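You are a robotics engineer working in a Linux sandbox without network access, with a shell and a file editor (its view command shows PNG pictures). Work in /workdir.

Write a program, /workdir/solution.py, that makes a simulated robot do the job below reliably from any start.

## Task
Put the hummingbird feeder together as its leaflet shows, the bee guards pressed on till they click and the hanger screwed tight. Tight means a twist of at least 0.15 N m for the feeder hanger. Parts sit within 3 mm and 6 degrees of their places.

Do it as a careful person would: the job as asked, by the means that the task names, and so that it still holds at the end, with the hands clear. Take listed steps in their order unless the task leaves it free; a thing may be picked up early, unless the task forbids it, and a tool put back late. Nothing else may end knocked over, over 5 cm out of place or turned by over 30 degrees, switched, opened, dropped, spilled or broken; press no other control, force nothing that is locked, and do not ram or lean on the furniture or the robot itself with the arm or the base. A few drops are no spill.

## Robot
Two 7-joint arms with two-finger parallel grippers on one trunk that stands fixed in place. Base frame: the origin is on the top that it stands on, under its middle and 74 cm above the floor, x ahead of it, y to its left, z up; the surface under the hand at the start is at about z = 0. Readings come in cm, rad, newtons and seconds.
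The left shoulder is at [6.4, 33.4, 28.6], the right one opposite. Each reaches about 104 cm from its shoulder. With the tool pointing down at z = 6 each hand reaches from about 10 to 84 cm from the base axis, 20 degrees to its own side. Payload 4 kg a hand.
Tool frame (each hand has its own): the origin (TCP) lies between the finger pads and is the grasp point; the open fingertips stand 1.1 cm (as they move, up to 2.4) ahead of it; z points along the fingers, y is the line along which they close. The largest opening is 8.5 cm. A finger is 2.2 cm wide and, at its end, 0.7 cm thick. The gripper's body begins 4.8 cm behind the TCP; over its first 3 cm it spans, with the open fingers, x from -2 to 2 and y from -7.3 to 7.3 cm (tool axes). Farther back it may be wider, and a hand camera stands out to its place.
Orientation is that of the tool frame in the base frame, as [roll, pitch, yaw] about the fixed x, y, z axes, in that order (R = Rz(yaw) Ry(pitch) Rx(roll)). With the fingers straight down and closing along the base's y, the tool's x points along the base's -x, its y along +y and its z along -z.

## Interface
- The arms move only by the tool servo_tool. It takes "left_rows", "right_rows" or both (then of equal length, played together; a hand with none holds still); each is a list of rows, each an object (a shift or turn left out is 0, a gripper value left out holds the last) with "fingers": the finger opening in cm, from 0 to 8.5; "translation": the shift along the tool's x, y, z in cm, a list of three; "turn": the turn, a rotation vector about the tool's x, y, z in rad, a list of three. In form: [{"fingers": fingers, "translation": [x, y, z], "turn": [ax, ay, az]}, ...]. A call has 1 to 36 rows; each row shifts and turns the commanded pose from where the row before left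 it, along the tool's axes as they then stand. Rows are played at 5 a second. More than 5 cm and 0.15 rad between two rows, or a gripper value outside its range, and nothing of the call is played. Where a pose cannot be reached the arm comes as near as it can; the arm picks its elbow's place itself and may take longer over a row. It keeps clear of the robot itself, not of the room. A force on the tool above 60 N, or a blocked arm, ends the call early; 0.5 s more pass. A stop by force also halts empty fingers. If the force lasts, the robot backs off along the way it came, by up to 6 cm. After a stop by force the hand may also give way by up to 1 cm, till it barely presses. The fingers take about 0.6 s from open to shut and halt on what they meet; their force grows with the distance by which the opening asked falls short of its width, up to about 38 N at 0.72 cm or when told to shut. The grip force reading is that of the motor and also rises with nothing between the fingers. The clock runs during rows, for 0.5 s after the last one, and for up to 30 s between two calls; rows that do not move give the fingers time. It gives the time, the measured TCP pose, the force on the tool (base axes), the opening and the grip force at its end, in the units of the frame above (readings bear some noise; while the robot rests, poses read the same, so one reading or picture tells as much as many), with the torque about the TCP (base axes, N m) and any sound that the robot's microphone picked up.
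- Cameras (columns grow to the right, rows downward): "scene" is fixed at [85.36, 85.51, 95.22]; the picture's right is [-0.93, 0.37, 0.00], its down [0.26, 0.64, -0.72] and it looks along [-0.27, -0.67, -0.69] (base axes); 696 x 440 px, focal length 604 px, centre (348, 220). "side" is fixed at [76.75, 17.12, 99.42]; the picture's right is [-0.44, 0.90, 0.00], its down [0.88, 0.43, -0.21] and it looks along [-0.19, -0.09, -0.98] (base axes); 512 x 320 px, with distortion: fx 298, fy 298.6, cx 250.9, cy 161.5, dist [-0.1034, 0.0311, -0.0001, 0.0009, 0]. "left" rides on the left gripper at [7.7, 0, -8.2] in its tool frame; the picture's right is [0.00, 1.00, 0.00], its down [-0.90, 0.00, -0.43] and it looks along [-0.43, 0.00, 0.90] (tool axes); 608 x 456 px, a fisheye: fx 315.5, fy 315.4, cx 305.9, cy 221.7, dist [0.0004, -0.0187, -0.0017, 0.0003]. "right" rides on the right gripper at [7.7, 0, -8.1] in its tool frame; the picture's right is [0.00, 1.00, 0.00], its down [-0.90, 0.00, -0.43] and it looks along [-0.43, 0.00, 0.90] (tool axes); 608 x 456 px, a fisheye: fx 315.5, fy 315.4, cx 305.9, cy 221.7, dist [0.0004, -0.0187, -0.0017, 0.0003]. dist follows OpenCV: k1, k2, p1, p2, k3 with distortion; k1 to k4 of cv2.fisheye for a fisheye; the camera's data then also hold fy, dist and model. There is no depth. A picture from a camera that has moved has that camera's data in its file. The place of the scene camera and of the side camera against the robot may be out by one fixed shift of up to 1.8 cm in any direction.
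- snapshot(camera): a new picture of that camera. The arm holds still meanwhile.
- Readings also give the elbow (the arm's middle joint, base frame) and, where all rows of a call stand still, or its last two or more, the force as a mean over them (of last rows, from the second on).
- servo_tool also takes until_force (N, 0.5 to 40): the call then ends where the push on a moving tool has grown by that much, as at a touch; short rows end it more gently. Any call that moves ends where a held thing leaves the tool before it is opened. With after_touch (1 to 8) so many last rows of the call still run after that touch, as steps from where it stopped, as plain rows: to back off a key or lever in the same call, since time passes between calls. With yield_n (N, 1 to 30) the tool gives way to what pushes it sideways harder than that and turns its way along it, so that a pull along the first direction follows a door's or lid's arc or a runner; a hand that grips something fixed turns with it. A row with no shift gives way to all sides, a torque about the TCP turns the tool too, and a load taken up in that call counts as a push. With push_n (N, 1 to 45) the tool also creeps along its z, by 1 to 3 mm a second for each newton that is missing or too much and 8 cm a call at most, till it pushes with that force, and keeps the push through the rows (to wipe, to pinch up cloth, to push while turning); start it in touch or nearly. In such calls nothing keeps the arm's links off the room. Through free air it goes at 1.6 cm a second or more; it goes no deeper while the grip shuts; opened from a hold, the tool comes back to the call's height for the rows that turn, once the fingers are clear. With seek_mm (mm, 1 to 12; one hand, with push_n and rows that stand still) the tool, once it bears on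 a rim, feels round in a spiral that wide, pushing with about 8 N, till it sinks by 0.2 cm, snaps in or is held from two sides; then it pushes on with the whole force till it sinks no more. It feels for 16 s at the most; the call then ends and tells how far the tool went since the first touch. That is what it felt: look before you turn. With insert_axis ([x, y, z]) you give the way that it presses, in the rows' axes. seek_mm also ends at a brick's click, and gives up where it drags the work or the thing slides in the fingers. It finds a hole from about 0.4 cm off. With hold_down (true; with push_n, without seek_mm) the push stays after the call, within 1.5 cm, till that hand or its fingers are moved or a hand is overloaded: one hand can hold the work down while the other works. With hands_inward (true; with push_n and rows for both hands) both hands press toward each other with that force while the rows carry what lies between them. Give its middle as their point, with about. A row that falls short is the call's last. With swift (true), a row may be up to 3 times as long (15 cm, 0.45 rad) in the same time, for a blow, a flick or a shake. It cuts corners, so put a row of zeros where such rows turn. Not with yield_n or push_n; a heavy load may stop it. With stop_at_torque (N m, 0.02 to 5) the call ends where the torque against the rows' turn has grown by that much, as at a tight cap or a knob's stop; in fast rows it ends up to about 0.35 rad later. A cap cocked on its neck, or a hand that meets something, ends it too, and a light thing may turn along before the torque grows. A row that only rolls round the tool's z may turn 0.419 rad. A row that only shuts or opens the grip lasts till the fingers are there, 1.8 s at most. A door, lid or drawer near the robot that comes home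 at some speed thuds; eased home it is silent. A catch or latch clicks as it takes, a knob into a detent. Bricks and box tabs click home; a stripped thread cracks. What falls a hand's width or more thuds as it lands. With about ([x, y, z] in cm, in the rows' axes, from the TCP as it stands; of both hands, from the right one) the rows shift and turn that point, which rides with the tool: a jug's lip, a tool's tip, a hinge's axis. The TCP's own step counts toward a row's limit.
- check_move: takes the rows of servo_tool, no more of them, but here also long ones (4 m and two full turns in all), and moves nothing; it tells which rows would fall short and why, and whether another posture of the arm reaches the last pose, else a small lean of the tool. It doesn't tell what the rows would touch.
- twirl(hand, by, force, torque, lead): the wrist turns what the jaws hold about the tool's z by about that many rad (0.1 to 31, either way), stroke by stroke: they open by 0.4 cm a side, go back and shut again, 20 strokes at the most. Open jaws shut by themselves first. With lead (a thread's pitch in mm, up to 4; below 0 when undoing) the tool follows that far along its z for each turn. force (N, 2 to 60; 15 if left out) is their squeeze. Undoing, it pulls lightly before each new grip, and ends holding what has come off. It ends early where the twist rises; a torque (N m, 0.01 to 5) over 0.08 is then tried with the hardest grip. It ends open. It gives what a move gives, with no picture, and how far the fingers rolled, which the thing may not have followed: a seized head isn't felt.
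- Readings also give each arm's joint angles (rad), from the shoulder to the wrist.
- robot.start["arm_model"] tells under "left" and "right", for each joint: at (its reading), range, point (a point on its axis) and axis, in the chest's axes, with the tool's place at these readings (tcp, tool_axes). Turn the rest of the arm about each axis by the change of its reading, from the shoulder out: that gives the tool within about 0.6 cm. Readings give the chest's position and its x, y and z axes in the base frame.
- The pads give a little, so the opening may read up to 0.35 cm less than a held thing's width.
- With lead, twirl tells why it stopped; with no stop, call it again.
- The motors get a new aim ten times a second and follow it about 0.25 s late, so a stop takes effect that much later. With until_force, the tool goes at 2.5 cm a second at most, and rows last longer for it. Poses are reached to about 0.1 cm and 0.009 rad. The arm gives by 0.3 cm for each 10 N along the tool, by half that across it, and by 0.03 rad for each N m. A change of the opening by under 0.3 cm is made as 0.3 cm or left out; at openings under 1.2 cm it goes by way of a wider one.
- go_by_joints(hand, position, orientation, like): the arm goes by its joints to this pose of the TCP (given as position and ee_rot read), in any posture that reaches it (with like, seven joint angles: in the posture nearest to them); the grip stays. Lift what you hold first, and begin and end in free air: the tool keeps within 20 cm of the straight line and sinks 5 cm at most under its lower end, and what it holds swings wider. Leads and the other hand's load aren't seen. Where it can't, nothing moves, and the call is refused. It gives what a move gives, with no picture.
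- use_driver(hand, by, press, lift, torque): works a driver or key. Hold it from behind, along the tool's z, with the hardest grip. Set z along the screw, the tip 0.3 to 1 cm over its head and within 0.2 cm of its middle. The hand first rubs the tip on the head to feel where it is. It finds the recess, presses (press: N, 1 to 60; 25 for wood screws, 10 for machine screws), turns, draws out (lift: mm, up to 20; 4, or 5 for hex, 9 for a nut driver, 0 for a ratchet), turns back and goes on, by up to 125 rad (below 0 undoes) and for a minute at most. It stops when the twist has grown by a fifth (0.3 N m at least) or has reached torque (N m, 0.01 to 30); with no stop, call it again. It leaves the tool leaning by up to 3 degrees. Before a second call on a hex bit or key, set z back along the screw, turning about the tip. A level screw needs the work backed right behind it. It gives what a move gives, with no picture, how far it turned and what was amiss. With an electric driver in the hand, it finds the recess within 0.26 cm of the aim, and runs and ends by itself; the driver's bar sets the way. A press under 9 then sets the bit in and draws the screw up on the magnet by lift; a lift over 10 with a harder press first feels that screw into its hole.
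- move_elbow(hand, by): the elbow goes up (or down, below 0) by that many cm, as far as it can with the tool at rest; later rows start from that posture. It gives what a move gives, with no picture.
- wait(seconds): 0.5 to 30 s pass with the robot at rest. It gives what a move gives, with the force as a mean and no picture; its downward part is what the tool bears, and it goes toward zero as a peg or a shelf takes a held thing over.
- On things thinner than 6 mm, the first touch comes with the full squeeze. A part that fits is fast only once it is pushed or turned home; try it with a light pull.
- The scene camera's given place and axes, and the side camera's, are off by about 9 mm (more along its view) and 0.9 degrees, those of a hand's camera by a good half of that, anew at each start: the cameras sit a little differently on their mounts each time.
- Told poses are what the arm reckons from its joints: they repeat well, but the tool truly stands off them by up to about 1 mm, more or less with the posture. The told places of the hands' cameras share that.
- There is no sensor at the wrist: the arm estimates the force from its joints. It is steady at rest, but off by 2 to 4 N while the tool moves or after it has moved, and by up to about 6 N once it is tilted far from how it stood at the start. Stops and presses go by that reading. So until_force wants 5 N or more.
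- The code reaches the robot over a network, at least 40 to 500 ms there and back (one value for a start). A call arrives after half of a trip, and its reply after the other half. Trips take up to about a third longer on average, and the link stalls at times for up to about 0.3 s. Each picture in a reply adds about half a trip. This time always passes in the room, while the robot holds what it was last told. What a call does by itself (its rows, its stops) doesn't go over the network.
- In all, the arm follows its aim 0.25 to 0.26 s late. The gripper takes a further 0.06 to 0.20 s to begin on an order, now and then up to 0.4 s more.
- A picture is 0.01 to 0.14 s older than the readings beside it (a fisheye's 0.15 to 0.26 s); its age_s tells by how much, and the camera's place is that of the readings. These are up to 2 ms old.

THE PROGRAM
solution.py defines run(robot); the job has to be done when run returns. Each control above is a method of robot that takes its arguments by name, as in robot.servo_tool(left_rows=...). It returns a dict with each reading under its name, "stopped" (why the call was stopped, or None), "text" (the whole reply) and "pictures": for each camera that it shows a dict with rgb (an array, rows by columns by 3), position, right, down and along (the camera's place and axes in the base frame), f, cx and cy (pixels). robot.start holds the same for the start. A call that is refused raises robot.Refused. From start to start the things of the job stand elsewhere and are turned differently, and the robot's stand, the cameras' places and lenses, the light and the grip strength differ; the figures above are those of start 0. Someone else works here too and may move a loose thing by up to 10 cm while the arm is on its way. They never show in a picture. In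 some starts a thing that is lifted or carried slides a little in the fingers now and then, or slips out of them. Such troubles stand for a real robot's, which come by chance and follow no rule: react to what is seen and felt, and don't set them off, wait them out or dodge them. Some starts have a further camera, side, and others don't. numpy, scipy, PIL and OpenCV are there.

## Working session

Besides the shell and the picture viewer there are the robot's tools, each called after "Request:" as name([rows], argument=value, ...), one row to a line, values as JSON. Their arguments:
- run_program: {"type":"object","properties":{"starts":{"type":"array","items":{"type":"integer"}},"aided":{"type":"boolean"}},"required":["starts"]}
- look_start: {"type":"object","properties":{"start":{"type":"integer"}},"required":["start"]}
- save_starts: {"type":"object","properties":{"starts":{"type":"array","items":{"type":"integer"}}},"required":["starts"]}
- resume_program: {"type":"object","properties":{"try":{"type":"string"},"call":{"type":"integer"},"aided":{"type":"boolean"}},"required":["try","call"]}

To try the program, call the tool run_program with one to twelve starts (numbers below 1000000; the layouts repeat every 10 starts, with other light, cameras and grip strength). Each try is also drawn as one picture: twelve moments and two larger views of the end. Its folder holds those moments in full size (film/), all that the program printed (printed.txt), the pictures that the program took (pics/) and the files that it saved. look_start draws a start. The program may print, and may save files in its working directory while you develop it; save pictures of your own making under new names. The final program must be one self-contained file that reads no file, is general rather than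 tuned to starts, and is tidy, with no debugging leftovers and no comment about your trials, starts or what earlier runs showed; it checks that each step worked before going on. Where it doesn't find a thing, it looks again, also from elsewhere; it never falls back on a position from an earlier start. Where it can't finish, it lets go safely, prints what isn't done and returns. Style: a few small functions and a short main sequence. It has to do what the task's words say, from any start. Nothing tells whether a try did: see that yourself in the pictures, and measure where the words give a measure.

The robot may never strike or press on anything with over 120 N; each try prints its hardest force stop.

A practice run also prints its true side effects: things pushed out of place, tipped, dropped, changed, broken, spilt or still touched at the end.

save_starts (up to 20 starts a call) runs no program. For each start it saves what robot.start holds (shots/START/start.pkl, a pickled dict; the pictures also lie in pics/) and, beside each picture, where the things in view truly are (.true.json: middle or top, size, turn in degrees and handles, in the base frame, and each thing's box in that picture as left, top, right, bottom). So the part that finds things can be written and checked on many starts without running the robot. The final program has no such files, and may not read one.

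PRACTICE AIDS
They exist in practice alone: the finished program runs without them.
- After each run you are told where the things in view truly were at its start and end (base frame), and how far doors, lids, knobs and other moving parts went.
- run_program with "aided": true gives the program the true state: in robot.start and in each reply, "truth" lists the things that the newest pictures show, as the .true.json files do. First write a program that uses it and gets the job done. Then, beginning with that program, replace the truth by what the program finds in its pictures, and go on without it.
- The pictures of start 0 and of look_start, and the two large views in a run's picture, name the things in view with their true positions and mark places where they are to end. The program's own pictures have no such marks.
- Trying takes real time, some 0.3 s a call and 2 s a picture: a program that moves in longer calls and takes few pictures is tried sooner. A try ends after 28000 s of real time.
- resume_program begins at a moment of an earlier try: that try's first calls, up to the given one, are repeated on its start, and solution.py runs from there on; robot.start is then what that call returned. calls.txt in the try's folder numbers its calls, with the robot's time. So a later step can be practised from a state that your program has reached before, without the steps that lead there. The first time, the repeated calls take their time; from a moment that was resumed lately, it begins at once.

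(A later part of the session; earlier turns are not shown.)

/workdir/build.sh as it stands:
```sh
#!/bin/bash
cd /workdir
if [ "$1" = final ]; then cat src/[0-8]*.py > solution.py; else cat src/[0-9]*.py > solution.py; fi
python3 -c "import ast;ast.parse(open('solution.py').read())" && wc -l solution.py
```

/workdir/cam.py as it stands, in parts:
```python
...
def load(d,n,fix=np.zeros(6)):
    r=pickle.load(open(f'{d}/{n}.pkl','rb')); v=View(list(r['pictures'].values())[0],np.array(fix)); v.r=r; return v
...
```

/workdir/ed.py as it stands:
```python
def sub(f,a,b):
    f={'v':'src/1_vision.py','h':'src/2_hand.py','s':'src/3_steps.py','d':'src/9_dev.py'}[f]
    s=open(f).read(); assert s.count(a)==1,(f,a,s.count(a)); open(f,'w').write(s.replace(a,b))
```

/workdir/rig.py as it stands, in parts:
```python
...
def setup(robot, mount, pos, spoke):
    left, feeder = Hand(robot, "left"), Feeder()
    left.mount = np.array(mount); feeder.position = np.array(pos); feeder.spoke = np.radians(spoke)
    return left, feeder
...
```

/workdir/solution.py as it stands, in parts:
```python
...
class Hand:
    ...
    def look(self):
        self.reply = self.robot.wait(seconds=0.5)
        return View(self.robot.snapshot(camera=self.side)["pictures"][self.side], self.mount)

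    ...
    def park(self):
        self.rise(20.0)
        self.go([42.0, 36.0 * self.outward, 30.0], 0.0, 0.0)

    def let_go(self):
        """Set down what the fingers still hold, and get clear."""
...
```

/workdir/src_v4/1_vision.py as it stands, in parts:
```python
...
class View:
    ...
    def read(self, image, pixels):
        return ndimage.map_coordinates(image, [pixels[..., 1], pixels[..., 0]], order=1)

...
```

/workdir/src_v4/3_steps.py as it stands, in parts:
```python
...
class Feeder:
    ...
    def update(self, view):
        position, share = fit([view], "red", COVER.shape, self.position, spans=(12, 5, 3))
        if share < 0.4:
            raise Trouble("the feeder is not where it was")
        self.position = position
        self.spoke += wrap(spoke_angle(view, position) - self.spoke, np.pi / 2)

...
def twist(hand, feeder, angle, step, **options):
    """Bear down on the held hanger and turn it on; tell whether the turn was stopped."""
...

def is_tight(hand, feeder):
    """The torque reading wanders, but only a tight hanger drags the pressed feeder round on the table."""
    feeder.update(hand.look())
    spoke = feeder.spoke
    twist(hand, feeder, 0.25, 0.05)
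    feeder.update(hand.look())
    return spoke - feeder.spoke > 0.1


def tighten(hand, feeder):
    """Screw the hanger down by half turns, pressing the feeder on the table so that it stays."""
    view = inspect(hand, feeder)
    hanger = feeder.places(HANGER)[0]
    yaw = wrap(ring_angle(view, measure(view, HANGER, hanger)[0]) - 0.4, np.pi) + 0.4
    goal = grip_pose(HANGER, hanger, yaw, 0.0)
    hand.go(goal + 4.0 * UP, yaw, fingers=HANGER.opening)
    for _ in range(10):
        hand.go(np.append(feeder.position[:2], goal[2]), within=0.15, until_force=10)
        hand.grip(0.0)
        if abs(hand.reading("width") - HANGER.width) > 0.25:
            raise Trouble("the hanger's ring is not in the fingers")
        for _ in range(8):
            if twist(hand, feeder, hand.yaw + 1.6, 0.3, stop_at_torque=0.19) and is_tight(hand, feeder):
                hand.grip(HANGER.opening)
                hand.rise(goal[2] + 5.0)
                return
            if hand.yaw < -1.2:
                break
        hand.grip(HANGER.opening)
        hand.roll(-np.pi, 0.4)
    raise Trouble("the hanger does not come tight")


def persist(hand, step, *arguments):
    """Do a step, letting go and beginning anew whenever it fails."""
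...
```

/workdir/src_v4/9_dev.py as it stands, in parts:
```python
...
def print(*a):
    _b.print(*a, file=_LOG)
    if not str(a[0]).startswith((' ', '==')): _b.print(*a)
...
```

```bash
cd /workdir && n=$(grep -n "^==.*tighten" runs/038_start63/log.txt | cut -d: -f1); sed -n "$n,\$p" runs/038_start63/log.txt | cut -c1-175 | tail -75; grep -n "60 N\|above" runs/038_start63/log.txt | cut -c1-200
```

```text
  . inspect [L F] -> v144 [46.86 -3.96  2.8 ] spoke 9.0 share 0.97 TRUE [46.9, -4.0] z2.8 yaw 99.0 tilt 0
  . measure [v144 hanger [46.86 -3.96  5.9 ]] -> [[46.91 -4.03  5.9 ] 1.61] share 0.88 TRUE [47.0, -4.1] z5.9 yaw 90.0 tilt 0
    > 774.6 l [46.81 -3.99 20.36] F [ 0.5 -1.7 -0.7] T [ 0.13 -0.08  0.13] w 3.6 E [23. 14. 62.]  
    > 776.8 l [46.89 -3.96 16.33] F [ 1.2 -1.5  0.3] T [0.18 0.09 0.22] w 3.6 E [24. 13. 61.]  
    > 777.9 l [46.92 -3.96 16.33] F [ 1.8 -1.7 -0.1] T [ 0.19 -0.07  0.19] w 0.4 E [24. 13. 61.]  
    > 778.9 l [46.89 -3.93 16.32] F [ 3.1 -2.8 16.6] T [0.42 0.1  0.18] w 0.4 E [24. 13. 61.]  
    > 782.4 l [46.79 -4.14 16.24] F [ 1.8 -2.6 13.2] T [0.09 0.11 0.16] w 0.4 E [35. 24. 57.]  
    > 784.1 l [46.87 -3.93 16.31] F [-0.1 -0.5 -1.9] T [ 0.04 -0.08  0.16] w 0.4 E [35. 24. 57.]  
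  . twist [L F 3.21 0.30] -> False yaw -1.60 [46.87 -3.93 16.31]
    > 786.0 l [46.92 -3.98 16.34] F [-0.5  0.7 -2.2] T [-0.15 -0.17  0.26] w 3.6 E [35. 24. 57.]  
    > 788.9 l [46.84 -4.   16.34] F [ 0.2 -1.5 -1.5] T [ 0.29 -0.13  0.13] w 3.6 E [15. -3. 48.]  
    > 789.6 l [46.88 -3.96 16.36] F [ 0.1 -1.4 -1.2] T [ 0.3  -0.13  0.12] w 3.6 E [16. -3. 49.]  
    > 790.8 l [46.94 -3.92 16.39] F [ 1.1 -2.5 -1.4] T [ 0.2  -0.08  0.11] w 0.4 E [16. -3. 49.]  
    > 791.7 l [46.91 -3.89 16.38] F [ 2.1 -5.  18. ] T [0.38 0.03 0.1 ] w 0.4 E [15. -3. 49.]  
    > 794.5 l [46.76 -3.72 16.28] F [ 0.3 -1.5 -0.9] T [ 0.19 -0.01  0.17] w 0.4 E [28. 18. 61.] stopped in row 8 (left hand): the torque grew by the amount asked; the command
    > 795.2 l [46.94 -3.94 16.33] F [-1.   1.8 -0.5] T [-0.14 -0.16  0.21] w 0.4 E [28. 17. 61.]  
  . twist [L F 3.14 0.30] -> True yaw -0.45 [46.94 -3.94 16.33]
    > 797.4 l [46.86 -3.85 16.28] F [ 0.3  1.2 17.6] T [0.08 0.05 0.26] w 0.4 E [28. 18. 61.]  
    > 799.1 l [46.89 -3.84 16.27] F [ 0.5  1.4 16.5] T [0.12 0.2  0.22] w 0.4 E [29. 18. 61.]  
    > 800.0 l [46.91 -3.99 16.32] F [ 0.7  0.5 -0.4] T [ 0.04 -0.1   0.17] w 0.4 E [29. 18. 61.]  
  . twist [L F 0.25 0.05] -> False yaw -0.69 [46.91 -3.99 16.32]
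  . is_tight [L F] -> False spoke 8.8 share 0.92 TRUE [46.9, -4.0] z2.7 yaw 99.0 tilt 0 TRUE [47.0, -4.1] z5.8 yaw 140.0 tilt 0
    > 802.2 l [46.83 -3.91 16.29] F [ 1.1 -0.5 16.9] T [0.16 0.19 0.16] w 0.4 E [29. 18. 61.]  
    > 803.6 l [46.93 -3.9  16.24] F [ 1.2  1.3 17.2] T [-0.1   0.09  0.08] w 0.4 E [31. 21. 60.]  
    > 804.6 l [46.91 -3.99 16.29] F [ 0.5  1.  -0.2] T [-0.16  0.01  0.  ] w 0.4 E [32. 20. 60.]  
  . twist [L F 0.91 0.30] -> False yaw -1.60 [46.91 -3.99 16.29]
    > 805.7 l [46.88 -3.98 16.28] F [ 0.   0.1 -0.3] T [ 0.    0.04 -0.04] w 3.6 E [31. 21. 60.]  
    > 808.9 l [46.89 -4.08 16.34] F [-0.3 -1.4 -0.9] T [ 0.19 -0.15  0.02] w 3.6 E [16.  1. 53.]  
    > 809.6 l [46.88 -3.78 16.3 ] F [-0.9 -2.6 -1.1] T [ 0.41 -0.3   0.13] w 3.6 E [16.  1. 53.]  
    > 810.8 l [46.91 -3.77 16.31] F [-0.2 -2.  -2.2] T [ 0.37 -0.38  0.08] w 0.4 E [16.  1. 53.]  
    > 811.7 l [46.9  -3.74 16.3 ] F [-0.6 -3.5 17.1] T [ 0.61 -0.28  0.11] w 0.4 E [16.  1. 54.]  
    > 815.8 l [46.59 -4.13 16.18] F [-0.8 -4.6 15.7] T [0.02 0.19 0.07] w 0.4 E [35. 24. 58.]  
    > 816.8 l [46.89 -3.8  16.21] F [ 0.3 -1.3 -0.2] T [ 0.05 -0.15  0.09] w 0.4 E [35. 24. 57.]  
  . twist [L F 3.14 0.30] -> False yaw -1.61 [46.89 -3.8  16.21]
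    > 817.9 l [46.91 -3.79 16.32] F [-0.1 -1.4 -0.7] T [ 0.31 -0.18  0.03] w 3.6 E [35. 24. 57.]  
    > 820.8 l [46.87 -3.8  16.33] F [-0.4 -0.6 -2.5] T [ 0.1  -0.15  0.08] w 3.6 E [15. -3. 48.]  
    > 821.5 l [46.93 -3.88 16.31] F [ 0.9 -0.4 -3.2] T [0.09 0.05 0.19] w 3.6 E [16. -3. 48.]  
    > 822.7 l [46.91 -3.87 16.33] F [-0.5 -0.5 -2.6] T [ 0.12 -0.1   0.23] w 0.4 E [16. -3. 48.]  
    > 823.6 l [46.84 -3.83 16.33] F [ 0.  -3.2 16.5] T [ 0.23 -0.02  0.24] w 0.4 E [15. -3. 48.]  
    > 826.5 l [46.93 -3.73 16.21] F [ 3.   0.7 14.9] T [ 0.26 -0.05  0.25] w 0.4 E [40. 26. 53.]  
    > 828.2 l [46.9  -3.92 16.26] F [ 1.5 -1.9 -3.1] T [0.34 0.21 0.17] w 0.4 E [40. 26. 53.]  
  . twist [L F 3.14 0.30] -> False yaw -1.60 [46.9  -3.92 16.26]
    > 830.1 l [46.9  -3.93 16.27] F [ 2.  -2.5 -1.9] T [0.29 0.23 0.05] w 3.6 E [40. 26. 53.]  
    > 833.0 l [46.91 -3.9  16.25] F [ 0.5 -0.3 -1.4] T [ 0.06 -0.08  0.19] w 3.6 E [16. -0. 52.]  
    > 833.8 l [46.85 -3.82 16.37] F [ 0.7 -1.7 -1.6] T [ 0.27 -0.02  0.13] w 3.6 E [16. -0. 52.]  
    > 835.0 l [46.87 -3.81 16.37] F [ 1.1 -1.8 -1.5] T [ 0.29 -0.04  0.14] w 0.4 E [16. -0. 52.]  
    > 835.9 l [46.85 -3.79 16.36] F [ 1.7 -3.9 16.4] T [0.49 0.06 0.16] w 0.4 E [16. -0. 52.]  
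    > 839.0 l [46.37 -4.2  16.26] F [-4.4 -6.7 15.3] T [0.32 0.05 0.16] w 0.4 E [36. 24. 57.]  
    > 840.6 l [46.89 -3.79 16.33] F [-0.5 -1.1 -1.5] T [-0.02 -0.11  0.07] w 0.4 E [36. 24. 57.]  
  . twist [L F 3.14 0.30] -> False yaw -1.60 [46.89 -3.79 16.33]
    > 842.6 l [46.89 -3.83 16.37] F [ 0.3  0.  -1. ] T [-0.19 -0.09  0.1 ] w 3.6 E [36. 24. 57.]  
    > 845.4 l [46.86 -3.84 16.39] F [-0.5 -0.5 -0.9] T [ 0.11 -0.25  0.25] w 3.6 E [15. -3. 48.]  
    > 846.2 l [46.86 -3.85 16.38] F [-0.7 -0.3 -1.5] T [ 0.1  -0.26  0.19] w 3.6 E [16. -3. 48.]  
    > 847.5 l [46.84 -3.85 16.34] F [-1.9  0.3 -0.8] T [ 0.03 -0.22  0.27] w 0.4 E [16. -3. 48.]  
    > 848.5 l [46.72 -3.83 16.3 ] F [-1.8 -2.9 16.1] T [ 0.03 -0.13  0.25] w 0.4 E [15. -3. 48.]  
    > 851.4 l [46.93 -3.71 16.2 ] F [ 3.9  0.6 14.8] T [ 0.01 -0.05  0.15] w 0.4 E [39. 26. 53.]  
    > 853.2 l [46.86 -3.92 16.46] F [ 0.6 -1.3  0.3] T [ 0.17 -0.04  0.14] w 0.4 E [39. 26. 53.]  
  . twist [L F 3.14 0.30] -> False yaw -1.60 [46.86 -3.92 16.46]
    > 855.1 l [46.88 -3.88 16.29] F [ 2.3 -2.6 -0.6] T [0.3  0.32 0.1 ] w 3.6 E [39. 26. 53.]  
    > 857.8 l [46.91 -3.93 16.3 ] F [-0.3 -0.7 -1.7] T [-0.01 -0.19  0.19] w 3.6 E [16. -1. 52.]  
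    > 858.6 l [46.8  -3.85 16.48] F [ 0.1 -0.9 -0.7] T [ 0.07 -0.07  0.11] w 3.6 E [16. -1. 52.]  
    > 859.7 l [46.83 -3.81 16.45] F [ 0.8 -0.7 -0.6] T [ 0.07 -0.1   0.13] w 0.4 E [16. -1. 52.]  
    > 860.7 l [46.82 -3.79 16.41] F [ 2.  -3.  18.3] T [ 0.31 -0.05  0.16] w 0.4 E [16. -1. 52.]  
    > 862.0 l [46.89 -3.79 16.24] F [ 0.5 -1.5 -1. ] T [ 0.23 -0.1   0.09] w 0.4 E [19.  6. 58.] stopped in row 4 (left hand): the torque grew by the amount asked; the command
    > 863.5 l [46.86 -3.87 16.39] F [-0.3 -2.3 -0.8] T [ 0.28 -0.04  0.1 ] w 0.4 E [19.  6. 58.]  
  . twist [L F 3.14 0.30] -> True yaw 0.91 [46.86 -3.87 16.39]
    > 865.6 l [46.76 -3.89 16.18] F [ 0.2 -3.9 13.2] T [ 0.55 -0.03  0.19] w 0.4 E [19.  6. 58.]  
    > 866.9 l [46.74 -3.84 16.2 ] F [-0.3 -1.7  0. ] T [ 0.22 -0.17  0.06] w 0.4 E [20.  7. 59.] stopped in row 4 (left hand): the force on the tool passed its limit at 60 N (
    > 868.4 l [46.42 -4.26 16.24] F [1.7 0.4 1.3] T [0.15 0.01 0.04] w 0.4 E [19.  7. 59.]  
  . twist [L F 0.25 0.05] -> True yaw 0.81 [46.42 -4.26 16.24]
  . is_tight [L F] -> True spoke 35.5 share 0.81 TRUE [46.1, -4.6] z2.8 yaw 36.0 tilt 0 TRUE [46.1, -4.6] z5.6 yaw 46.0 tilt 0
    > 870.7 l [46.43 -4.27 16.11] F [ 0.5 -1.  -1. ] T [0.14 0.03 0.17] w 3.6 E [19.  7. 59.]  
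    > 871.8 l [46.4  -4.32 21.4 ] F [-0.1 -2.3 -2.4] T [ 0.33 -0.15  0.17] w 3.6 E [18.  8. 60.]  
== 871.8 park []
The feeder is put together.
373:    > 866.9 l [46.74 -3.84 16.2 ] F [-0.3 -1.7  0. ] T [ 0.22 -0.17  0.06] w 0.4 E [20.  7. 59.] stopped in row 4 (left hand): the force on the tool passed its limit at 60 N (the readings are from
```

```bash
cd /workdir && grep -B22 -A22 "did not click" runs/038_start53/log.txt | cut -c1-150
```

```text
    > 578.4 l [42.86 -1.03  8.75] F [-1.8 -0.7 -1.2] T [ 0.06 -0.29  0.07] w 0.0 E [31. 20. 60.]  
== 578.4 press_guard [F 2]
    > 579.4 l [42.82 -1.   14.05] F [-0.8  0.5 -1.2] T [-0.04 -0.03  0.01] w 0.0 E [29. 22. 62.]  
    > 580.6 l [46.91 -4.16 20.96] F [-1.6  0.9 -0.4] T [-0.21 -0.22 -0.13] w 0.0 E [30. 21. 61.]  
  . inspect [L F] -> v102 [46.9  -4.15  2.8 ] spoke 9.0 share 0.96 TRUE [46.9, -4.1] z2.8 yaw 99.0 tilt 0
  . measure [v102 bee guard [43.85 -8.36  4.9 ]] -> [[43.94 -8.36  4.9 ] 0.00] share 1.00 TRUE [43.8, -8.3] z4.9 yaw 72.0 tilt 0
    > 583.2 l [43.85 -8.37 11.3 ] F [-1.8  0.2  0. ] T [-0.05 -0.32  0.  ] w 0.0 E [32. 16. 58.]  
    > 586.1 l [44.   -8.4   8.76] F [-1.1  0.3  2.4] T [ 0.17 -0.18  0.04] w 0.0 E [32. 16. 56.] stopped in row 10 (left hand): the force on the tool 
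    > 587.1 l [44.   -8.4   8.74] F [-1.7  0.1  7.7] T [ 0.2  -0.19  0.03] w 0.0 E [32. 15. 56.]  
    > 588.1 l [43.98 -8.36  8.73] F [-1.7 -0.9 13.1] T [ 0.11 -0.24  0.01] w 0.0 E [32. 16. 57.]  
    > 589.1 l [43.97 -8.37  8.71] F [-1.7  0.  19.1] T [ 0.14 -0.23  0.01] w 0.0 E [32. 16. 57.]  
    > 590.1 l [43.99 -8.37  8.69] F [-2.2 -0.1 23.4] T [ 0.16 -0.2   0.  ] w 0.0 E [32. 16. 57.]  
    > 591.2 l [43.96 -8.35  8.58] F [-3.1 -0.9 26.8] T [ 0.22 -0.24  0.13] w 0.0 E [32. 16. 57.]  snap
    > 592.3 l [43.96 -8.34  8.69] F [-1.8 -1.5  1. ] T [ 0.23 -0.2   0.03] w 0.0 E [32. 16. 56.]  
== 592.3 press_guard [F 3]
    > 593.4 l [43.92 -8.32 14.03] F [-2.   1.   1.3] T [-0.16 -0.3   0.02] w 0.0 E [31. 17. 59.]  
    > 594.6 l [46.88 -4.26 21.01] F [-1.7 -1.1 -1.5] T [ 0.17 -0.4  -0.01] w 0.0 E [29. 20. 61.]  
  . inspect [L F] -> v103 [46.88 -4.15  2.8 ] spoke 8.8 share 0.96 TRUE [46.9, -4.1] z2.8 yaw 99.0 tilt 0
  . measure [v103 bee guard [51.08 -7.22  4.9 ]] -> [[51.14 -7.19  4.9 ] 0.00] share 0.82 TRUE [51.1, -7.1] z4.9 yaw 122.0 tilt 0
    > 598.0 l [51.14 -7.22 11.53] F [-1.5  1.  -1.6] T [-0.11 -0.18  0.01] w 0.0 E [35. 16. 55.]  
    > 599.9 l [51.12 -7.22 10.09] F [-1.9  0.8  0.5] T [-0.06 -0.21  0.  ] w 0.0 E [35. 16. 54.] stopped in row 7 (left hand): the force on the tool c
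    > 601.7 l [51.14 -7.23  9.99] F [-3.  -0.2 -0.2] T [ 0.15 -0.3  -0.08] w 0.0 E [35. 16. 54.]  
press_guard: a bee guard did not click
    > 604.1 l [51.19 -7.22 10.05] F [-2.3  1.3  0.2] T [-0.11 -0.3   0.  ] w 3.59 E [35. 16. 54.]  
    > 606.2 l [51.1  -7.22 23.95] F [-1.6 -0.5  1.5] T [ 0.16 -0.22  0.12] w 3.59 E [32. 18. 58.]  
  . after let_go v104 []
    > 608.6 l [46.87 -4.1  20.99] F [-0.3 -0.9  0.5] T [ 0.24 -0.14  0.01] w 3.59 E [30. 21. 61.]  
  . inspect [L F] -> v105 [46.9  -4.16  2.8 ] spoke 8.8 share 0.96 TRUE [46.9, -4.1] z2.8 yaw 99.0 tilt 0
  . measure [v105 bee guard [51.09 -7.24  4.9 ]] -> [[51.16 -7.21  4.9 ] 0.00] share 0.75 TRUE [51.1, -7.1] z4.9 yaw 122.0 tilt 0
    > 611.9 l [51.21 -7.18 11.45] F [-1.5  1.1  0.3] T [-0.11 -0.17  0.07] w 0.0 E [34. 16. 55.]  
    > 615.0 l [51.22 -7.2   8.75] F [-1.6 -0.7  3. ] T [ 0.26 -0.22  0.07] w 0.0 E [35. 16. 54.] stopped in row 11 (left hand): the force on the tool 
    > 616.0 l [51.14 -7.19  8.74] F [-0.8 -0.2  6.7] T [ 0.12 -0.28  0.13] w 0.0 E [35. 16. 54.]  
    > 617.0 l [51.15 -7.2   8.72] F [-1.   0.9 11.2] T [-0.09 -0.25  0.08] w 0.0 E [35. 16. 54.]  
    > 618.0 l [51.14 -7.21  8.7 ] F [-0.7  1.3 16.7] T [-0.08 -0.16  0.11] w 0.0 E [35. 16. 54.]  
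    > 619.1 l [51.13 -7.14  8.61] F [ 0.3 -0.9 18.5] T [ 0.1  -0.29  0.06] w 0.0 E [35. 16. 54.]  snap
    > 620.2 l [51.15 -7.22  8.71] F [-0.4  0.9  0.5] T [-0.05 -0.04  0.09] w 0.0 E [35. 16. 54.]  
== 620.2 put_all [R F ant moat]
  . inspect [L F] -> v106 [46.87 -4.14  2.8 ] spoke 8.8 share 0.96 TRUE [46.9, -4.1] z2.8 yaw 99.0 tilt 0
  . seated v106 ant moat False score 0.00 off 0.88 
  . agree [[v107 v108 v109] flower 0.00 0.64] -> [] 
  . agree [[v107 v108 v109] bee guard 0.00 0.64] -> [] 
  . agree [[v107 v108 v109] ant moat 0.00 0.64] -> [[48.76 25.07 -0.  ]] 
  . agree [[v107 v108 v109] hanger 0.00 0.64] -> [[34.51 27.63 -0.  ]] 
  . measure [v110 ant moat [48.61 25.   -0.  ]] -> [[48.68 25.02 -0.  ] 0.00] share 0.89 TRUE [48.7, 25.1] z0.0 yaw 123.0 tilt 0
  . best_grip [L ant moat [[48.68 25.02 -0.  ]] arr [0.00 -0.25 0.25 -0.40 0.40] arr] -> [[48.68 25.02 -0.  ] 0.00 0.00] 
```

```bash
cd /workdir && python3 - <<'EOF'
import pickle,glob
for s in (63,53):
    f=sorted(glob.glob(f'runs/038_start{s}/view*.pkl'))[-1]
    r=pickle.load(open(f,'rb'))
    for t in r['truth']:
        if any(k in t['name'] for k in ('hanger','moat','basin','cover')): print(s,{k:v for k,v in t.items() if k not in('box',)})
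EOF
for s in 53 54 55 56 57 58 59 60 61 62 63 64; do echo "$s: $(grep -E 'twist|is_tight' runs/038_start$s/log.txt | tail -5 | sed -E 's/  \. twist \[L F ([0-9.]+) [0-9.]+\] -> (\w)\w+ yaw ([-0-9.]+).*/\1\2(\3)/; s/  \. is_tight.*-> (\w)\w+ spoke ([-0-9.]+).*/TIGHT=\1 sp\2/' | tr '\n' ' ') first $(grep -A1 '^==.*tighten' runs/038_start$s/log.txt | grep -o 'spoke [-0-9.]*')"; done
```

```text
63 {'name': 'nectar basin', 'centre': [46.1, -4.6, 3.4], 'size': [14.8, 14.8, 6.8], 'yaw': 32.0, 'tilt': 0, 'foot_top_z': [0.0, 6.9]}
63 {'name': 'feeder cover', 'centre': [46.1, -4.6, 4.3], 'size': [20.6, 20.6, 3.0], 'yaw': 36.0, 'tilt': 0, 'foot_top_z': [2.8, 5.8]}
63 {'name': 'ant moat', 'centre': [46.1, -4.7, 6.1], 'size': [4.8, 4.8, 1.7], 'yaw': 76.0, 'tilt': 0, 'foot_top_z': [5.2, 6.9]}
63 {'name': 'feeder hanger', 'centre': [46.1, -4.6, 10.9], 'size': [2.9, 2.7, 10.6], 'yaw': 46.0, 'tilt': 0, 'foot_top_z': [5.6, 16.3]}
53 {'name': 'nectar basin', 'centre': [46.8, -4.2, 3.4], 'size': [14.8, 14.8, 6.8], 'yaw': 80.0, 'tilt': 0, 'foot_top_z': [0.0, 6.8]}
53 {'name': 'feeder cover', 'centre': [46.7, -4.1, 4.3], 'size': [20.6, 20.6, 3.0], 'yaw': 80.0, 'tilt': 0, 'foot_top_z': [2.8, 5.8]}
53 {'name': 'ant moat', 'centre': [46.7, -4.3, 6.1], 'size': [4.8, 4.8, 1.7], 'yaw': 104.0, 'tilt': 0, 'foot_top_z': [5.2, 6.9]}
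53 {'name': 'feeder hanger', 'centre': [46.8, -4.2, 10.9], 'size': [2.9, 2.7, 10.6], 'yaw': 58.0, 'tilt': 0, 'foot_top_z': [5.6, 16.2]}
53: 0.25F(-1.82) TIGHT=F sp2.8 2.90T(1.26) 0.25F(1.03) TIGHT=T sp-9.0  first 
54: 3.15F(-1.60) 3.13F(-1.59) 3.15T(1.48) 0.25F(1.25) TIGHT=T sp-33.2  first 
55: 3.14F(-1.60) 3.14F(-1.60) 3.14T(0.55) 0.25F(0.31) TIGHT=T sp-13.5  first 
56: 0.25F(0.94) TIGHT=F sp29.5 2.54T(0.90) 0.25F(0.67) TIGHT=T sp17.8  first 
57: 3.15F(-1.60) 3.14F(-1.59) 3.14T(0.93) 0.25F(0.69) TIGHT=T sp-28.0  first 
58: 3.14F(-1.59) 3.15F(-1.60) 3.14T(-1.23) 0.25F(-1.46) TIGHT=T sp2.0  first 
59: 3.14F(-1.60) 3.14F(-1.60) 3.15T(1.19) 0.25F(0.95) TIGHT=T sp9.2  first 
60: 0.25F(-1.83) TIGHT=F sp-24.8 2.90T(1.27) 0.25F(1.03) TIGHT=T sp-34.5  first 
61: 3.15F(-1.60) 3.14F(-1.60) 3.14T(-0.99) 0.25F(-1.23) TIGHT=T sp-5.8  first 
62: 3.15F(-1.60) 3.14F(-1.60) 3.14T(-1.23) 0.25F(-1.47) TIGHT=T sp-14.0  first 
63: 3.14F(-1.60) 3.14F(-1.60) 3.14T(0.91) 0.25T(0.81) TIGHT=T sp35.5  first 
64: TIGHT=F sp-24.0 0.86F(-1.59) 3.14T(1.40) 0.25F(1.17) TIGHT=T sp-33.8  first 
```

View /workdir/runs/038_start63/film.png

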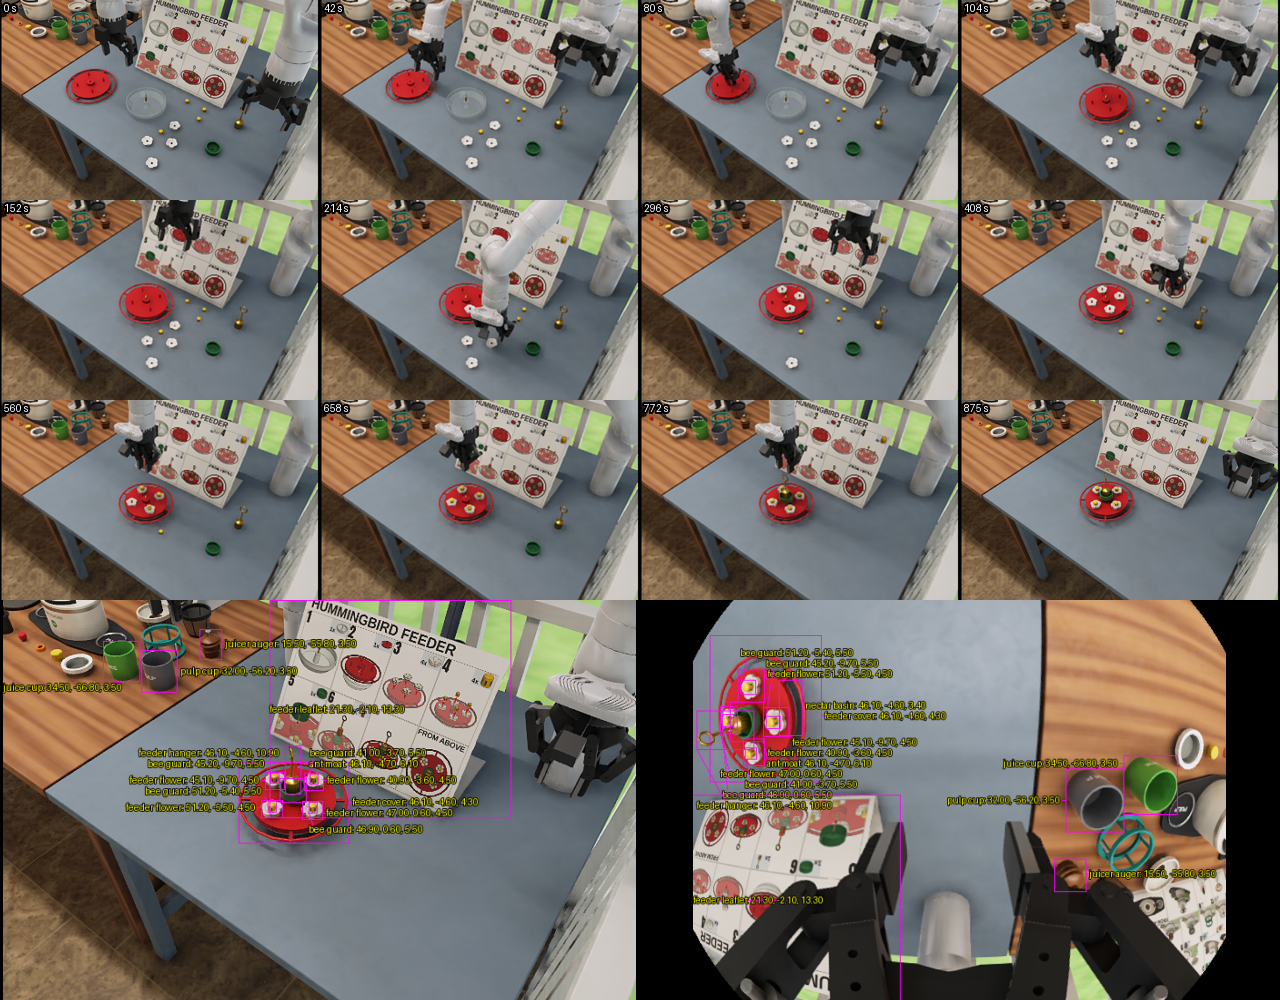

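```bash
cd /workdir && cat > t55.py <<'EOF'
import pickle,glob,re,sys
for d in sorted(sum([glob.glob(f'runs/{r}_start*') for r in sys.argv[1:]],[])):
    L=open(d+'/log.txt').read()
    m=re.search(r'^==[^\n]*tighten.*?inspect \[L F\] -> v(\d+)',L,re.S|re.M)
    if not m: continue
    out=[]
    for f in sorted(glob.glob(d+'/view*.pkl'))[int(m.group(1))-1:]:
        t={x['name']:x for x in pickle.load(open(f,'rb'))['truth']}
        if 'feeder hanger' in t and 'nectar basin' in t: out.append((t['feeder hanger']['yaw']-t['nectar basin']['yaw'],t['nectar basin']['yaw'],t['feeder hanger']['foot_top_z'][0]))
    if len(out)<2: continue
    r=[round((out[0][0]-o[0]+180)%360-180) for o in out]
    print(d[5:],'start',out[0],'rel(-1080)',r[-3:],'basin',[o[1] for o in out[-3:]],'z',out[-1][2], 'spike' if 'passed its limit' in L else '')
EOF
python3 t55.py 018 020 021 035 038
```

```text
Traceback (most recent call last):
  File "/workdir/t55.py", line 3, in <module>
    L=open(d+'/log.txt').read()
      ~~~~^^^^^^^^^^^^^^
FileNotFoundError: [Errno 2] No such file or directory: 'runs/018_start10/log.txt'
```

```bash
cd /workdir && sed -i "s|    L=open(d+'/log.txt').read()|    L=open(glob.glob(d+'/log.txt')[0] if glob.glob(d+'/log.txt') else d+'/printed.txt').read()|" t55.py && python3 t55.py 018 020 021 035 038
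```

```text
018_start10 start (9.0, 79.0, 5.9) rel(-1080) [0, 75, 75] basin [79.0, 80.0, 80.0] z 5.7 
018_start15 start (13.0, 61.0, 5.9) rel(-1080) [0, 11, 11] basin [61.0, 69.0, 69.0] z 5.6 
018_start17 start (12.0, 68.0, 5.9) rel(-1080) [0, 4, 4] basin [68.0, 73.0, 73.0] z 5.6 
018_start18 start (2.0, 122.0, 5.9) rel(-1080) [0, 10, 10] basin [122.0, 111.0, 111.0] z 5.6 
018_start21 start (42.0, 82.0, 5.9) rel(-1080) [0, 8, 8] basin [82.0, 69.0, 69.0] z 5.6 
018_start23 start (-8.0, 98.0, 5.9) rel(-1080) [0, 12, 12] basin [98.0, 95.0, 95.0] z 5.6 
020_start22 start (14.0, 98.0, 5.9) rel(-1080) [12, 12, 12] basin [84.0, 84.0, 84.0] z 5.6 
020_start26 start (-12.0, 90.0, 5.9) rel(-1080) [17, 17, 17] basin [78.0, 78.0, 78.0] z 5.6 
020_start27 start (12.0, 68.0, 5.9) rel(-1080) [17, 17, 17] basin [57.0, 57.0, 57.0] z 5.6 
020_start28 start (1.0, 123.0, 5.9) rel(-1080) [11, 11, 11] basin [111.0, 111.0, 111.0] z 5.6 
020_start29 start (-20.0, 98.0, 5.9) rel(-1080) [13, 13, 13] basin [91.0, 91.0, 91.0] z 5.6 
021_start24 start (-8.0, 98.0, 5.9) rel(-1080) [15, 15, 15] basin [94.0, 94.0, 94.0] z 5.6 
021_start30 start (8.0, 78.0, 5.9) rel(-1080) [21, 21, 21] basin [-95.0, -95.0, -95.0] z 5.6 spike
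021_start31 start (42.0, 82.0, 5.9) rel(-1080) [12, 12, 12] basin [79.0, 79.0, 79.0] z 5.6 
021_start32 start (14.0, 98.0, 5.9) rel(-1080) [13, 13, 13] basin [92.0, 92.0, 92.0] z 5.6 
021_start33 start (-8.0, 98.0, 5.9) rel(-1080) [17, 17, 17] basin [85.0, 85.0, 85.0] z 5.6 
021_start34 start (-8.0, 98.0, 5.9) rel(-1080) [13, 13, 13] basin [77.0, 77.0, 77.0] z 5.6 
021_start35 start (14.0, 62.0, 5.9) rel(-1080) [17, 17, 17] basin [47.0, 47.0, 47.0] z 5.6 
021_start36 start (-12.0, 90.0, 5.9) rel(-1080) [17, 17, 17] basin [69.0, 69.0, 69.0] z 5.6 
021_start37 start (9.0, 69.0, 5.9) rel(-1080) [14, 13, 13] basin [60.0, 59.0, 59.0] z 5.6 
021_start38 start (2.0, 122.0, 5.9) rel(-1080) [12, 12, 12] basin [85.0, 85.0, 85.0] z 5.6 
021_start40 start (8.0, 78.0, 5.9) rel(-1080) [11, 11, 11] basin [68.0, 68.0, 68.0] z 5.6 
035_start47 start (10.0, 68.0, 5.9) rel(-1080) [0, 11, 14] basin [68.0, 72.0, 61.0] z 5.6 
038_start53 start (-6.0, 98.0, 5.9) rel(-1080) [11, 16, 16] basin [92.0, 94.0, 80.0] z 5.6 
038_start54 start (-8.0, 98.0, 5.9) rel(-1080) [37, 12, 13] basin [98.0, 106.0, 92.0] z 5.6 
038_start55 start (13.0, 61.0, 5.9) rel(-1080) [49, 14, 15] basin [62.0, 33.0, 20.0] z 5.6 
038_start56 start (-12.0, 90.0, 5.9) rel(-1080) [20, 23, 25] basin [86.0, 87.0, 74.0] z 5.6 
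038_start57 start (12.0, 68.0, 5.9) rel(-1080) [0, 13, 14] basin [68.0, 54.0, 41.0] z 5.6 
038_start58 start (0.0, 122.0, 5.9) rel(-1080) [0, 9, 13] basin [122.0, 119.0, 108.0] z 5.6 
038_start59 start (-24.0, 98.0, 5.9) rel(-1080) [145, 14, 14] basin [98.0, 106.0, 92.0] z 5.6 
038_start60 start (8.0, 78.0, 5.9) rel(-1080) [11, 17, 17] basin [77.0, 82.0, 68.0] z 5.6 
038_start61 start (44.0, 82.0, 5.9) rel(-1080) [0, 4, 11] basin [82.0, 83.0, 76.0] z 5.6 
038_start62 start (14.0, 98.0, 5.9) rel(-1080) [0, 8, 13] basin [98.0, 103.0, 94.0] z 5.6 
038_start63 start (-8.0, 98.0, 5.9) rel(-1080) [-50, -13, -22] basin [98.0, 47.0, 32.0] z 5.6 spike
038_start64 start (-11.0, 102.0, 5.9) rel(-1080) [-48, 14, 14] basin [101.0, 105.0, 91.0] z 5.6 
```

```bash
cd /workdir && grep -l "passed its limit" runs/*/log.txt runs/*/printed.txt; grep -B14 -A16 "passed its limit" runs/021_start30/log.txt | cut -c1-215; grep -h "passed its limit" runs/038_start63/printed.txt runs/038_start63/calls.txt | head -3
```

```text
runs/021_start30/log.txt
runs/021_start39/log.txt
runs/038_start63/log.txt
runs/021_start39/printed.txt
  . twist [L F 3.14 0.30] -> False yaw -1.60 [48.49 -3.6  16.37]
    > 936.2 l [48.5  -3.6  16.38] F [-0.6  0.1 -1. ] T [-0.1  -0.11  0.  ] w 3.59  
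    > 939.4 l [48.5  -3.56 16.38] F [ 0.7  0.5 -1.7] T [ 0.02 -0.08  0.09] w 3.59  
    > 940.6 l [48.47 -3.63 16.4 ] F [ 1.7  0.1 -1.2] T [-0.02  0.24  0.07] w 3.59  
    > 942.0 l [48.51 -3.62 16.37] F [ 1.3  0.  -2.2] T [-0.02  0.15  0.12] w 0.4  
    > 943.3 l [48.49 -3.58 16.36] F [ 1.5 -3.3 16.3] T [ 0.3  -0.07  0.12] w 0.4  
    > 946.6 l [48.49 -3.31 16.28] F [ 0.   2.6 17.4] T [0.01 0.08 0.11] w 0.4  
    > 948.7 l [48.49 -3.63 16.32] F [ 0.2  1.1 -1.3] T [-0.01 -0.04 -0.02] w 0.4  
  . twist [L F 3.14 0.30] -> False yaw -1.59 [48.49 -3.63 16.32]
    > 950.9 l [48.46 -3.58 16.34] F [ 0.4  0.8 -0.4] T [-0.01  0.14  0.04] w 3.59  
    > 954.1 l [48.48 -3.68 16.36] F [0.7 0.1 0. ] T [-0.02 -0.04  0.06] w 3.59  
    > 955.2 l [48.45 -3.57 16.37] F [ 1.7 -0.2 -0.7] T [-0.02  0.06  0.06] w 3.59  
    > 956.8 l [48.46 -3.55 16.35] F [ 1.4 -0.1 -0.9] T [-0.03  0.04  0.05] w 0.4  
    > 958.1 l [48.44 -3.52 16.35] F [ 1.9 -4.6 17.4] T [0.19 0.04 0.13] w 0.4  
    > 959.4 l [48.44 -3.47 16.24] F [ 0.3  0.1 -0.3] T [0.1  0.03 0.01] w 0.4 stopped in row 2 (left hand): the force on the tool passed its limit at 60 N (the readings are from after the  
    > 961.2 l [48.4  -3.63 16.33] F [ 0.4  0.5 -1.5] T [-0.01 -0.08  0.03] w 0.4  
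  . twist [L F 3.15 0.30] -> True yaw 1.39 [48.4  -3.63 16.33]
    > 964.5 l [48.45 -3.6  16.24] F [ 2.5 -3.  14.3] T [0.14 0.04 0.06] w 0.4  
    > 966.7 l [48.5  -3.62 16.25] F [ 3.  -1.9 11.8] T [-0.09  0.   -0.06] w 0.4  
    > 968.0 l [48.46 -3.68 16.32] F [-0.7  0.3 -0.9] T [-0.06 -0.27  0.03] w 0.4  
  . twist [L F 0.25 0.05] -> False yaw 1.15 [48.46 -3.68 16.32]
  . is_tight [L F] -> False spoke -67.2 share 0.86 TRUE [48.5, -4.0] z2.8 yaw 23.0 tilt 0 TRUE [48.4, -4.0] z5.7 yaw 66.0 tilt 0
    > 971.3 l [48.52 -3.6  16.23] F [ 3.7 -2.4 14.2] T [0.12 0.02 0.15] w 0.4  
    > 975.4 l [48.29 -3.63 16.21] F [ 1.1  0.1 13. ] T [-0.17  0.43  0.32] w 0.4  
    > 976.9 l [48.47 -3.62 16.26] F [ 1.4  0.6 -0.3] T [-0.16  0.2  -0.05] w 0.4  
  . twist [L F 2.75 0.30] -> False yaw -1.59 [48.47 -3.62 16.26]
    > 979.3 l [48.46 -3.65 16.39] F [ 0.5  1.2 -1.2] T [-0.27  0.01 -0.02] w 3.59  
    > 982.5 l [48.48 -3.72 16.37] F [-0.1  0.3  0.1] T [-0.1  -0.13  0.1 ] w 3.59  
    > 983.6 l [48.44 -3.95 16.37] F [0.2 0.9 0.3] T [-0.1  -0.01 -0.07] w 3.59  
    > 985.2 l [48.39 -3.98 16.34] F [ 0.4  0.2 -0.5] T [0.03 0.12 0.  ] w 0.4  
    > 986.5 l [48.39 -3.94 16.33] F [ 1.6 -2.  18. ] T [0.16 0.16 0.03] w 0.4  
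```

```bash
cd /workdir && grep -A32 "passed its limit" runs/021_start30/log.txt | tail -16 | cut -c1-175; grep -B3 -A3 "passed its limit" runs/021_start39/log.txt | cut -c1-260; grep -n "snapshot" runs/038_start63/calls.txt | tail -6; tail -22 runs/038_start63/calls.txt | tr '\n' ';'; grep "^  BA" runs/038_start63/log.txt | cut -c1-90
```

```text
    > 987.6 l [48.34 -3.99 16.33] F [ 1.6 -0.5 -0.5] T [0.15 0.45 0.12] w 0.4 stopped in row 2 (left hand): the torque grew by the amount asked; the commanded pose is now the 
    > 988.7 l [48.46 -3.98 16.32] F [-0.6 -1.2 -0.3] T [0.19 0.08 0.09] w 0.4  
  . twist [L F 3.14 0.30] -> True yaw 1.49 [48.46 -3.98 16.32]
    > 992.1 l [48.43 -3.96 16.31] F [ 1.4 -2.4 18.3] T [0.25 0.18 0.03] w 0.4  
    > 994.2 l [48.47 -3.75 16.3 ] F [ 0.1  0.5 17.9] T [ 0.01 -0.47  0.44] w 0.48  
    > 995.6 l [48.5 -4.  16.3] F [ 2.6  1.6 -1.1] T [-0.27  0.01  0.06] w 0.4  
  . twist [L F 0.25 0.05] -> False yaw 1.26 [48.5 -4.  16.3]
  . is_tight [L F] -> True spoke -99.8 share 0.88 TRUE [48.6, -3.4] z2.8 yaw -99.0 tilt 0 TRUE [48.7, -3.4] z5.6 yaw -108.0 tilt 0
    > 999.2 l [48.47 -4.04 16.3 ] F [ 0.5 -0.2 -0.9] T [-0.05 -0.11  0.05] w 3.59  
    > 1000.5 l [48.4  -3.98 21.4 ] F [ 0.9  0.6 -1.1] T [-0.07 -0.01 -0.03] w 3.59  
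== 1000.5 check_all [F]
  . inspect [L F] -> v129 [48.52 -3.32  2.8 ] spoke -99.8 share 1.00 TRUE [48.6, -3.4] z2.8 yaw -99.0 tilt 0
  . seated v129 bee guard True score 0.94 off 0.07  TRUE [51.6, -7.6] z4.7 yaw -78.0 tilt 0
  . seated v129 bee guard True score 0.94 off 0.07  TRUE [52.9, -0.4] z4.7 yaw -90.0 tilt 0
  . seated v129 bee guard True score 0.89 off 0.09  TRUE [45.6, 0.9] z4.7 yaw -71.0 tilt 0
  . seated v129 bee guard True score 0.88 off 0.09  TRUE [44.4, -6.4] z4.7 yaw -81.0 tilt 0
  . agree [[v71 v72 v73] bee guard 0.00] -> [[43.   19.55  0.  ] [43.12  7.25  0.  ] [37.62 20.31  0.  ] [36.48  8.48  0.  ] [ 21.68 -49.93   0.  ]] 
  . agree [[v71 v72 v73] ant moat 0.00] -> [[50.99 29.5   0.  ]] 
  . agree [[v71 v72 v73] hanger 0.00] -> [[28.98 24.78 -0.  ]] 
    > 394.5 l [69.16 41.42 17.49] F [-0.8 -0.3  1.1] T [-0.07 -0.06 -0.05] w 4.73 stopped in row 16 (left hand): the force on the tool passed its limit at 60 N (the readings are from after the 
put_all: the left hand was stopped: stopped in row 16 (left hand): the force on the tool passed its limit at 60 N (the readings are from after the stop); the commanded pose is now the measured one
  . after let_go v74 []
  . inspect [L F] -> v75 [50.01 -5.22  2.8 ] spoke 14.3 share 0.97 TRUE [50.0, -5.3] z2.8 yaw 104.0 tilt 0
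  . seated v75 flower True score 0.88 off 0.00  TRUE [52.7, -0.8] z4.0 yaw 179.0 tilt 0
639:639 769.7 s snapshot
642:642 771.6 s snapshot
657:657 796.3 s snapshot
662:662 801.1 s snapshot
702:702 864.5 s snapshot
707:707 869.5 s snapshot
689 846.2 s servo_tool;690 847.5 s servo_tool;691 848.5 s servo_tool;692 851.4 s servo_tool;693 853.2 s servo_tool;694 855.1 s servo_tool;695 857.8 s servo_tool;696 858.6 s servo_tool;697 859.7 s servo_tool;698 860.7 s servo_tool;699 862.0 s servo_tool;700 863.5 s servo_tool;701 864.5 s wait;702 864.5 s snapshot;703 865.6 s servo_tool;704 866.9 s servo_tool;705 868.4 s servo_tool;706 869.4 s wait;707 869.5 s snapshot;708 870.7 s servo_tool;709 871.8 s servo_tool;710 874.6 s servo_tool;  BA [0.39, 0.56, 0.06, 0.005, -0.002, 0.003, 50.924, -29.556, 0.157] [0.5 0.4 0.3 0.5 0.3
  BA [0.015, -0.087, 0.315, 0.004, -0.003, -0.004, 46.983, -3.933, 0.158] [0.2 0.3 0.3 0.3
```

```bash
cd /workdir && python3 - <<'EOF'
import re,glob,numpy as np
res={True:[],False:[]}
for f in sorted(glob.glob('runs/0[23][0-9]_start*/log.txt')):
    L=open(f).read().split('\n')
    for i,l in enumerate(L):
        if l.startswith('  . is_tight') and '0.25 0.05] -> False' in L[i-1]:
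            T=[float(re.search(r'T \[\s*\S+\s+\S+\s+([-0-9.]+)\s*\]',x).group(1)) for x in L[i-4:i-1]]
            res['-> True' in l].append((T[1]-T[0],T[1]))
for k,v in res.items():
    v=np.array(v); print(k,len(v),'growth mean %.2f sd %.2f min %.2f'%(v[:,0].mean(),v[:,0].std(),v[:,0].min()),'abs mean %.2f'%v[:,1].mean(), np.sort(v[:,0]).round(2))
EOF
```

```text
True 28 growth mean 0.43 sd 0.10 min 0.23 abs mean 0.43 [0.23 0.27 0.27 0.32 0.32 0.34 0.35 0.36 0.36 0.38 0.39 0.4  0.41 0.41
 0.42 0.43 0.44 0.49 0.49 0.51 0.52 0.54 0.54 0.54 0.56 0.56 0.56 0.62]
False 43 growth mean 0.03 sd 0.15 min -0.24 abs mean 0.01 [-0.24 -0.15 -0.12 -0.11 -0.11 -0.1  -0.09 -0.09 -0.09 -0.08 -0.08 -0.08
 -0.07 -0.05 -0.04 -0.03 -0.02 -0.01  0.    0.    0.    0.01  0.02  0.03
  0.03  0.04  0.05  0.05  0.06  0.06  0.07  0.07  0.07  0.08  0.08  0.13
  0.13  0.14  0.2   0.2   0.37  0.51  0.54]
```

```bash
cd /workdir && python3 - <<'EOF'
exec(open('ed.py').read())
s=open('src/3_steps.py').read()
old=s[s.index('def is_tight('):s.index('def tighten(')]
sub('s', old, '''def is_tight(hand, feeder):
    """The torque reading wanders, but only a tight hanger drags the pressed feeder round, evenly and each time."""
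    feeder.update(hand.look())
    for _ in range(2):
        spoke = feeder.spoke
        stopped = twist(hand, feeder, 0.25, 0.05)
        feeder.update(hand.look())
        if stopped or not 0.1 < spoke - feeder.spoke < 0.35:
            return False
    return True


''')
EOF
cat > rigF.py <<'EOF'
def run(robot):
    left, feeder = setup(robot, [0.015, -0.087, 0.315, 0.004, -0.003, -0.004], [46.4, -4.3, 2.8], 9.0)
    left.let_go()
    print('RESULT', persist(left, tighten, feeder))
    left.look(); left.park()
EOF
./build.sh; cat rig.py rigF.py >> solution.py
```

```text
1081 solution.py
```

Request:
resume_program(try="038_start63", call=709, aided=true)

```text
start 63: the program ran to its end; ended at 915 s after 41 calls; force stops 1, the hardest at 60 N; side effects: none; picture: runs/039_start63/film.png
truly, at the start (base frame, cm): nectar basin middle [46.9, -4.2, 3.4], turned 98.0 degrees; feeder cover middle [50.9, -29.6, 1.5], turned 99.0 degrees; feeder flower middle [59.1, 5.9, 0.5], turned 99.0 degrees; feeder flower middle [64.8, 12.3, 0.5], turned 110.0 degrees; feeder flower middle [48.2, 9.6, 0.5], turned 134.0 degrees; feeder flower middle [54.9, 13.0, 0.5], turned 121.0 degrees; ant moat middle [48.7, 25.1, 0.9], turned 123.0 degrees; bee guard middle [53.3, 7.3, 0.8], turned 70.0 degrees; bee guard middle [40.5, 14.9, 0.8], turned 109.0 degrees; bee guard middle [35.4, 14.1, 0.8], turned 123.0 degrees; bee guard middle [35.5, 6.7, 0.8], turned 73.0 degrees; feeder hanger middle [34.7, 27.6, 5.3], turned 90.0 degrees; feeder leaflet middle [21.3, -2.1, 13.3], turned 91.0 degrees
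truly, at the end (base frame, cm): nectar basin middle [45.7, -4.2, 3.4], turned 6.0 degrees; feeder cover middle [45.7, -4.2, 4.3], turned 9.0 degrees; feeder flower middle [41.5, -1.1, 4.5], turned 10.0 degrees; feeder flower middle [42.6, -8.4, 4.5], turned 14.0 degrees; feeder flower middle [49.9, -7.2, 4.5], turned -5.0 degrees; feeder flower middle [48.8, 0.1, 4.5], turned 16.0 degrees; ant moat middle [45.6, -4.2, 6.0], turned 50.0 degrees; bee guard middle [42.7, -8.4, 5.5], turned -20.0 degrees; bee guard middle [49.9, -7.2, 5.5], turned 19.0 degrees; bee guard middle [41.5, -1.1, 5.5], turned 33.0 degrees; bee guard middle [48.7, 0.1, 5.5], turned -18.0 degrees; feeder hanger middle [45.7, -4.2, 10.9], turned -19.0 degrees; pulp cup middle [32.0, -56.2, 3.5], turned 90.0 degrees; juice cup middle [34.5, -66.8, 3.5], turned 90.0 degrees; juicer auger middle [15.5, -55.8, 3.5], turned 90.0 degrees; feeder leaflet middle [21.3, -2.1, 13.3], turned 91.0 degrees
RESULT True
```

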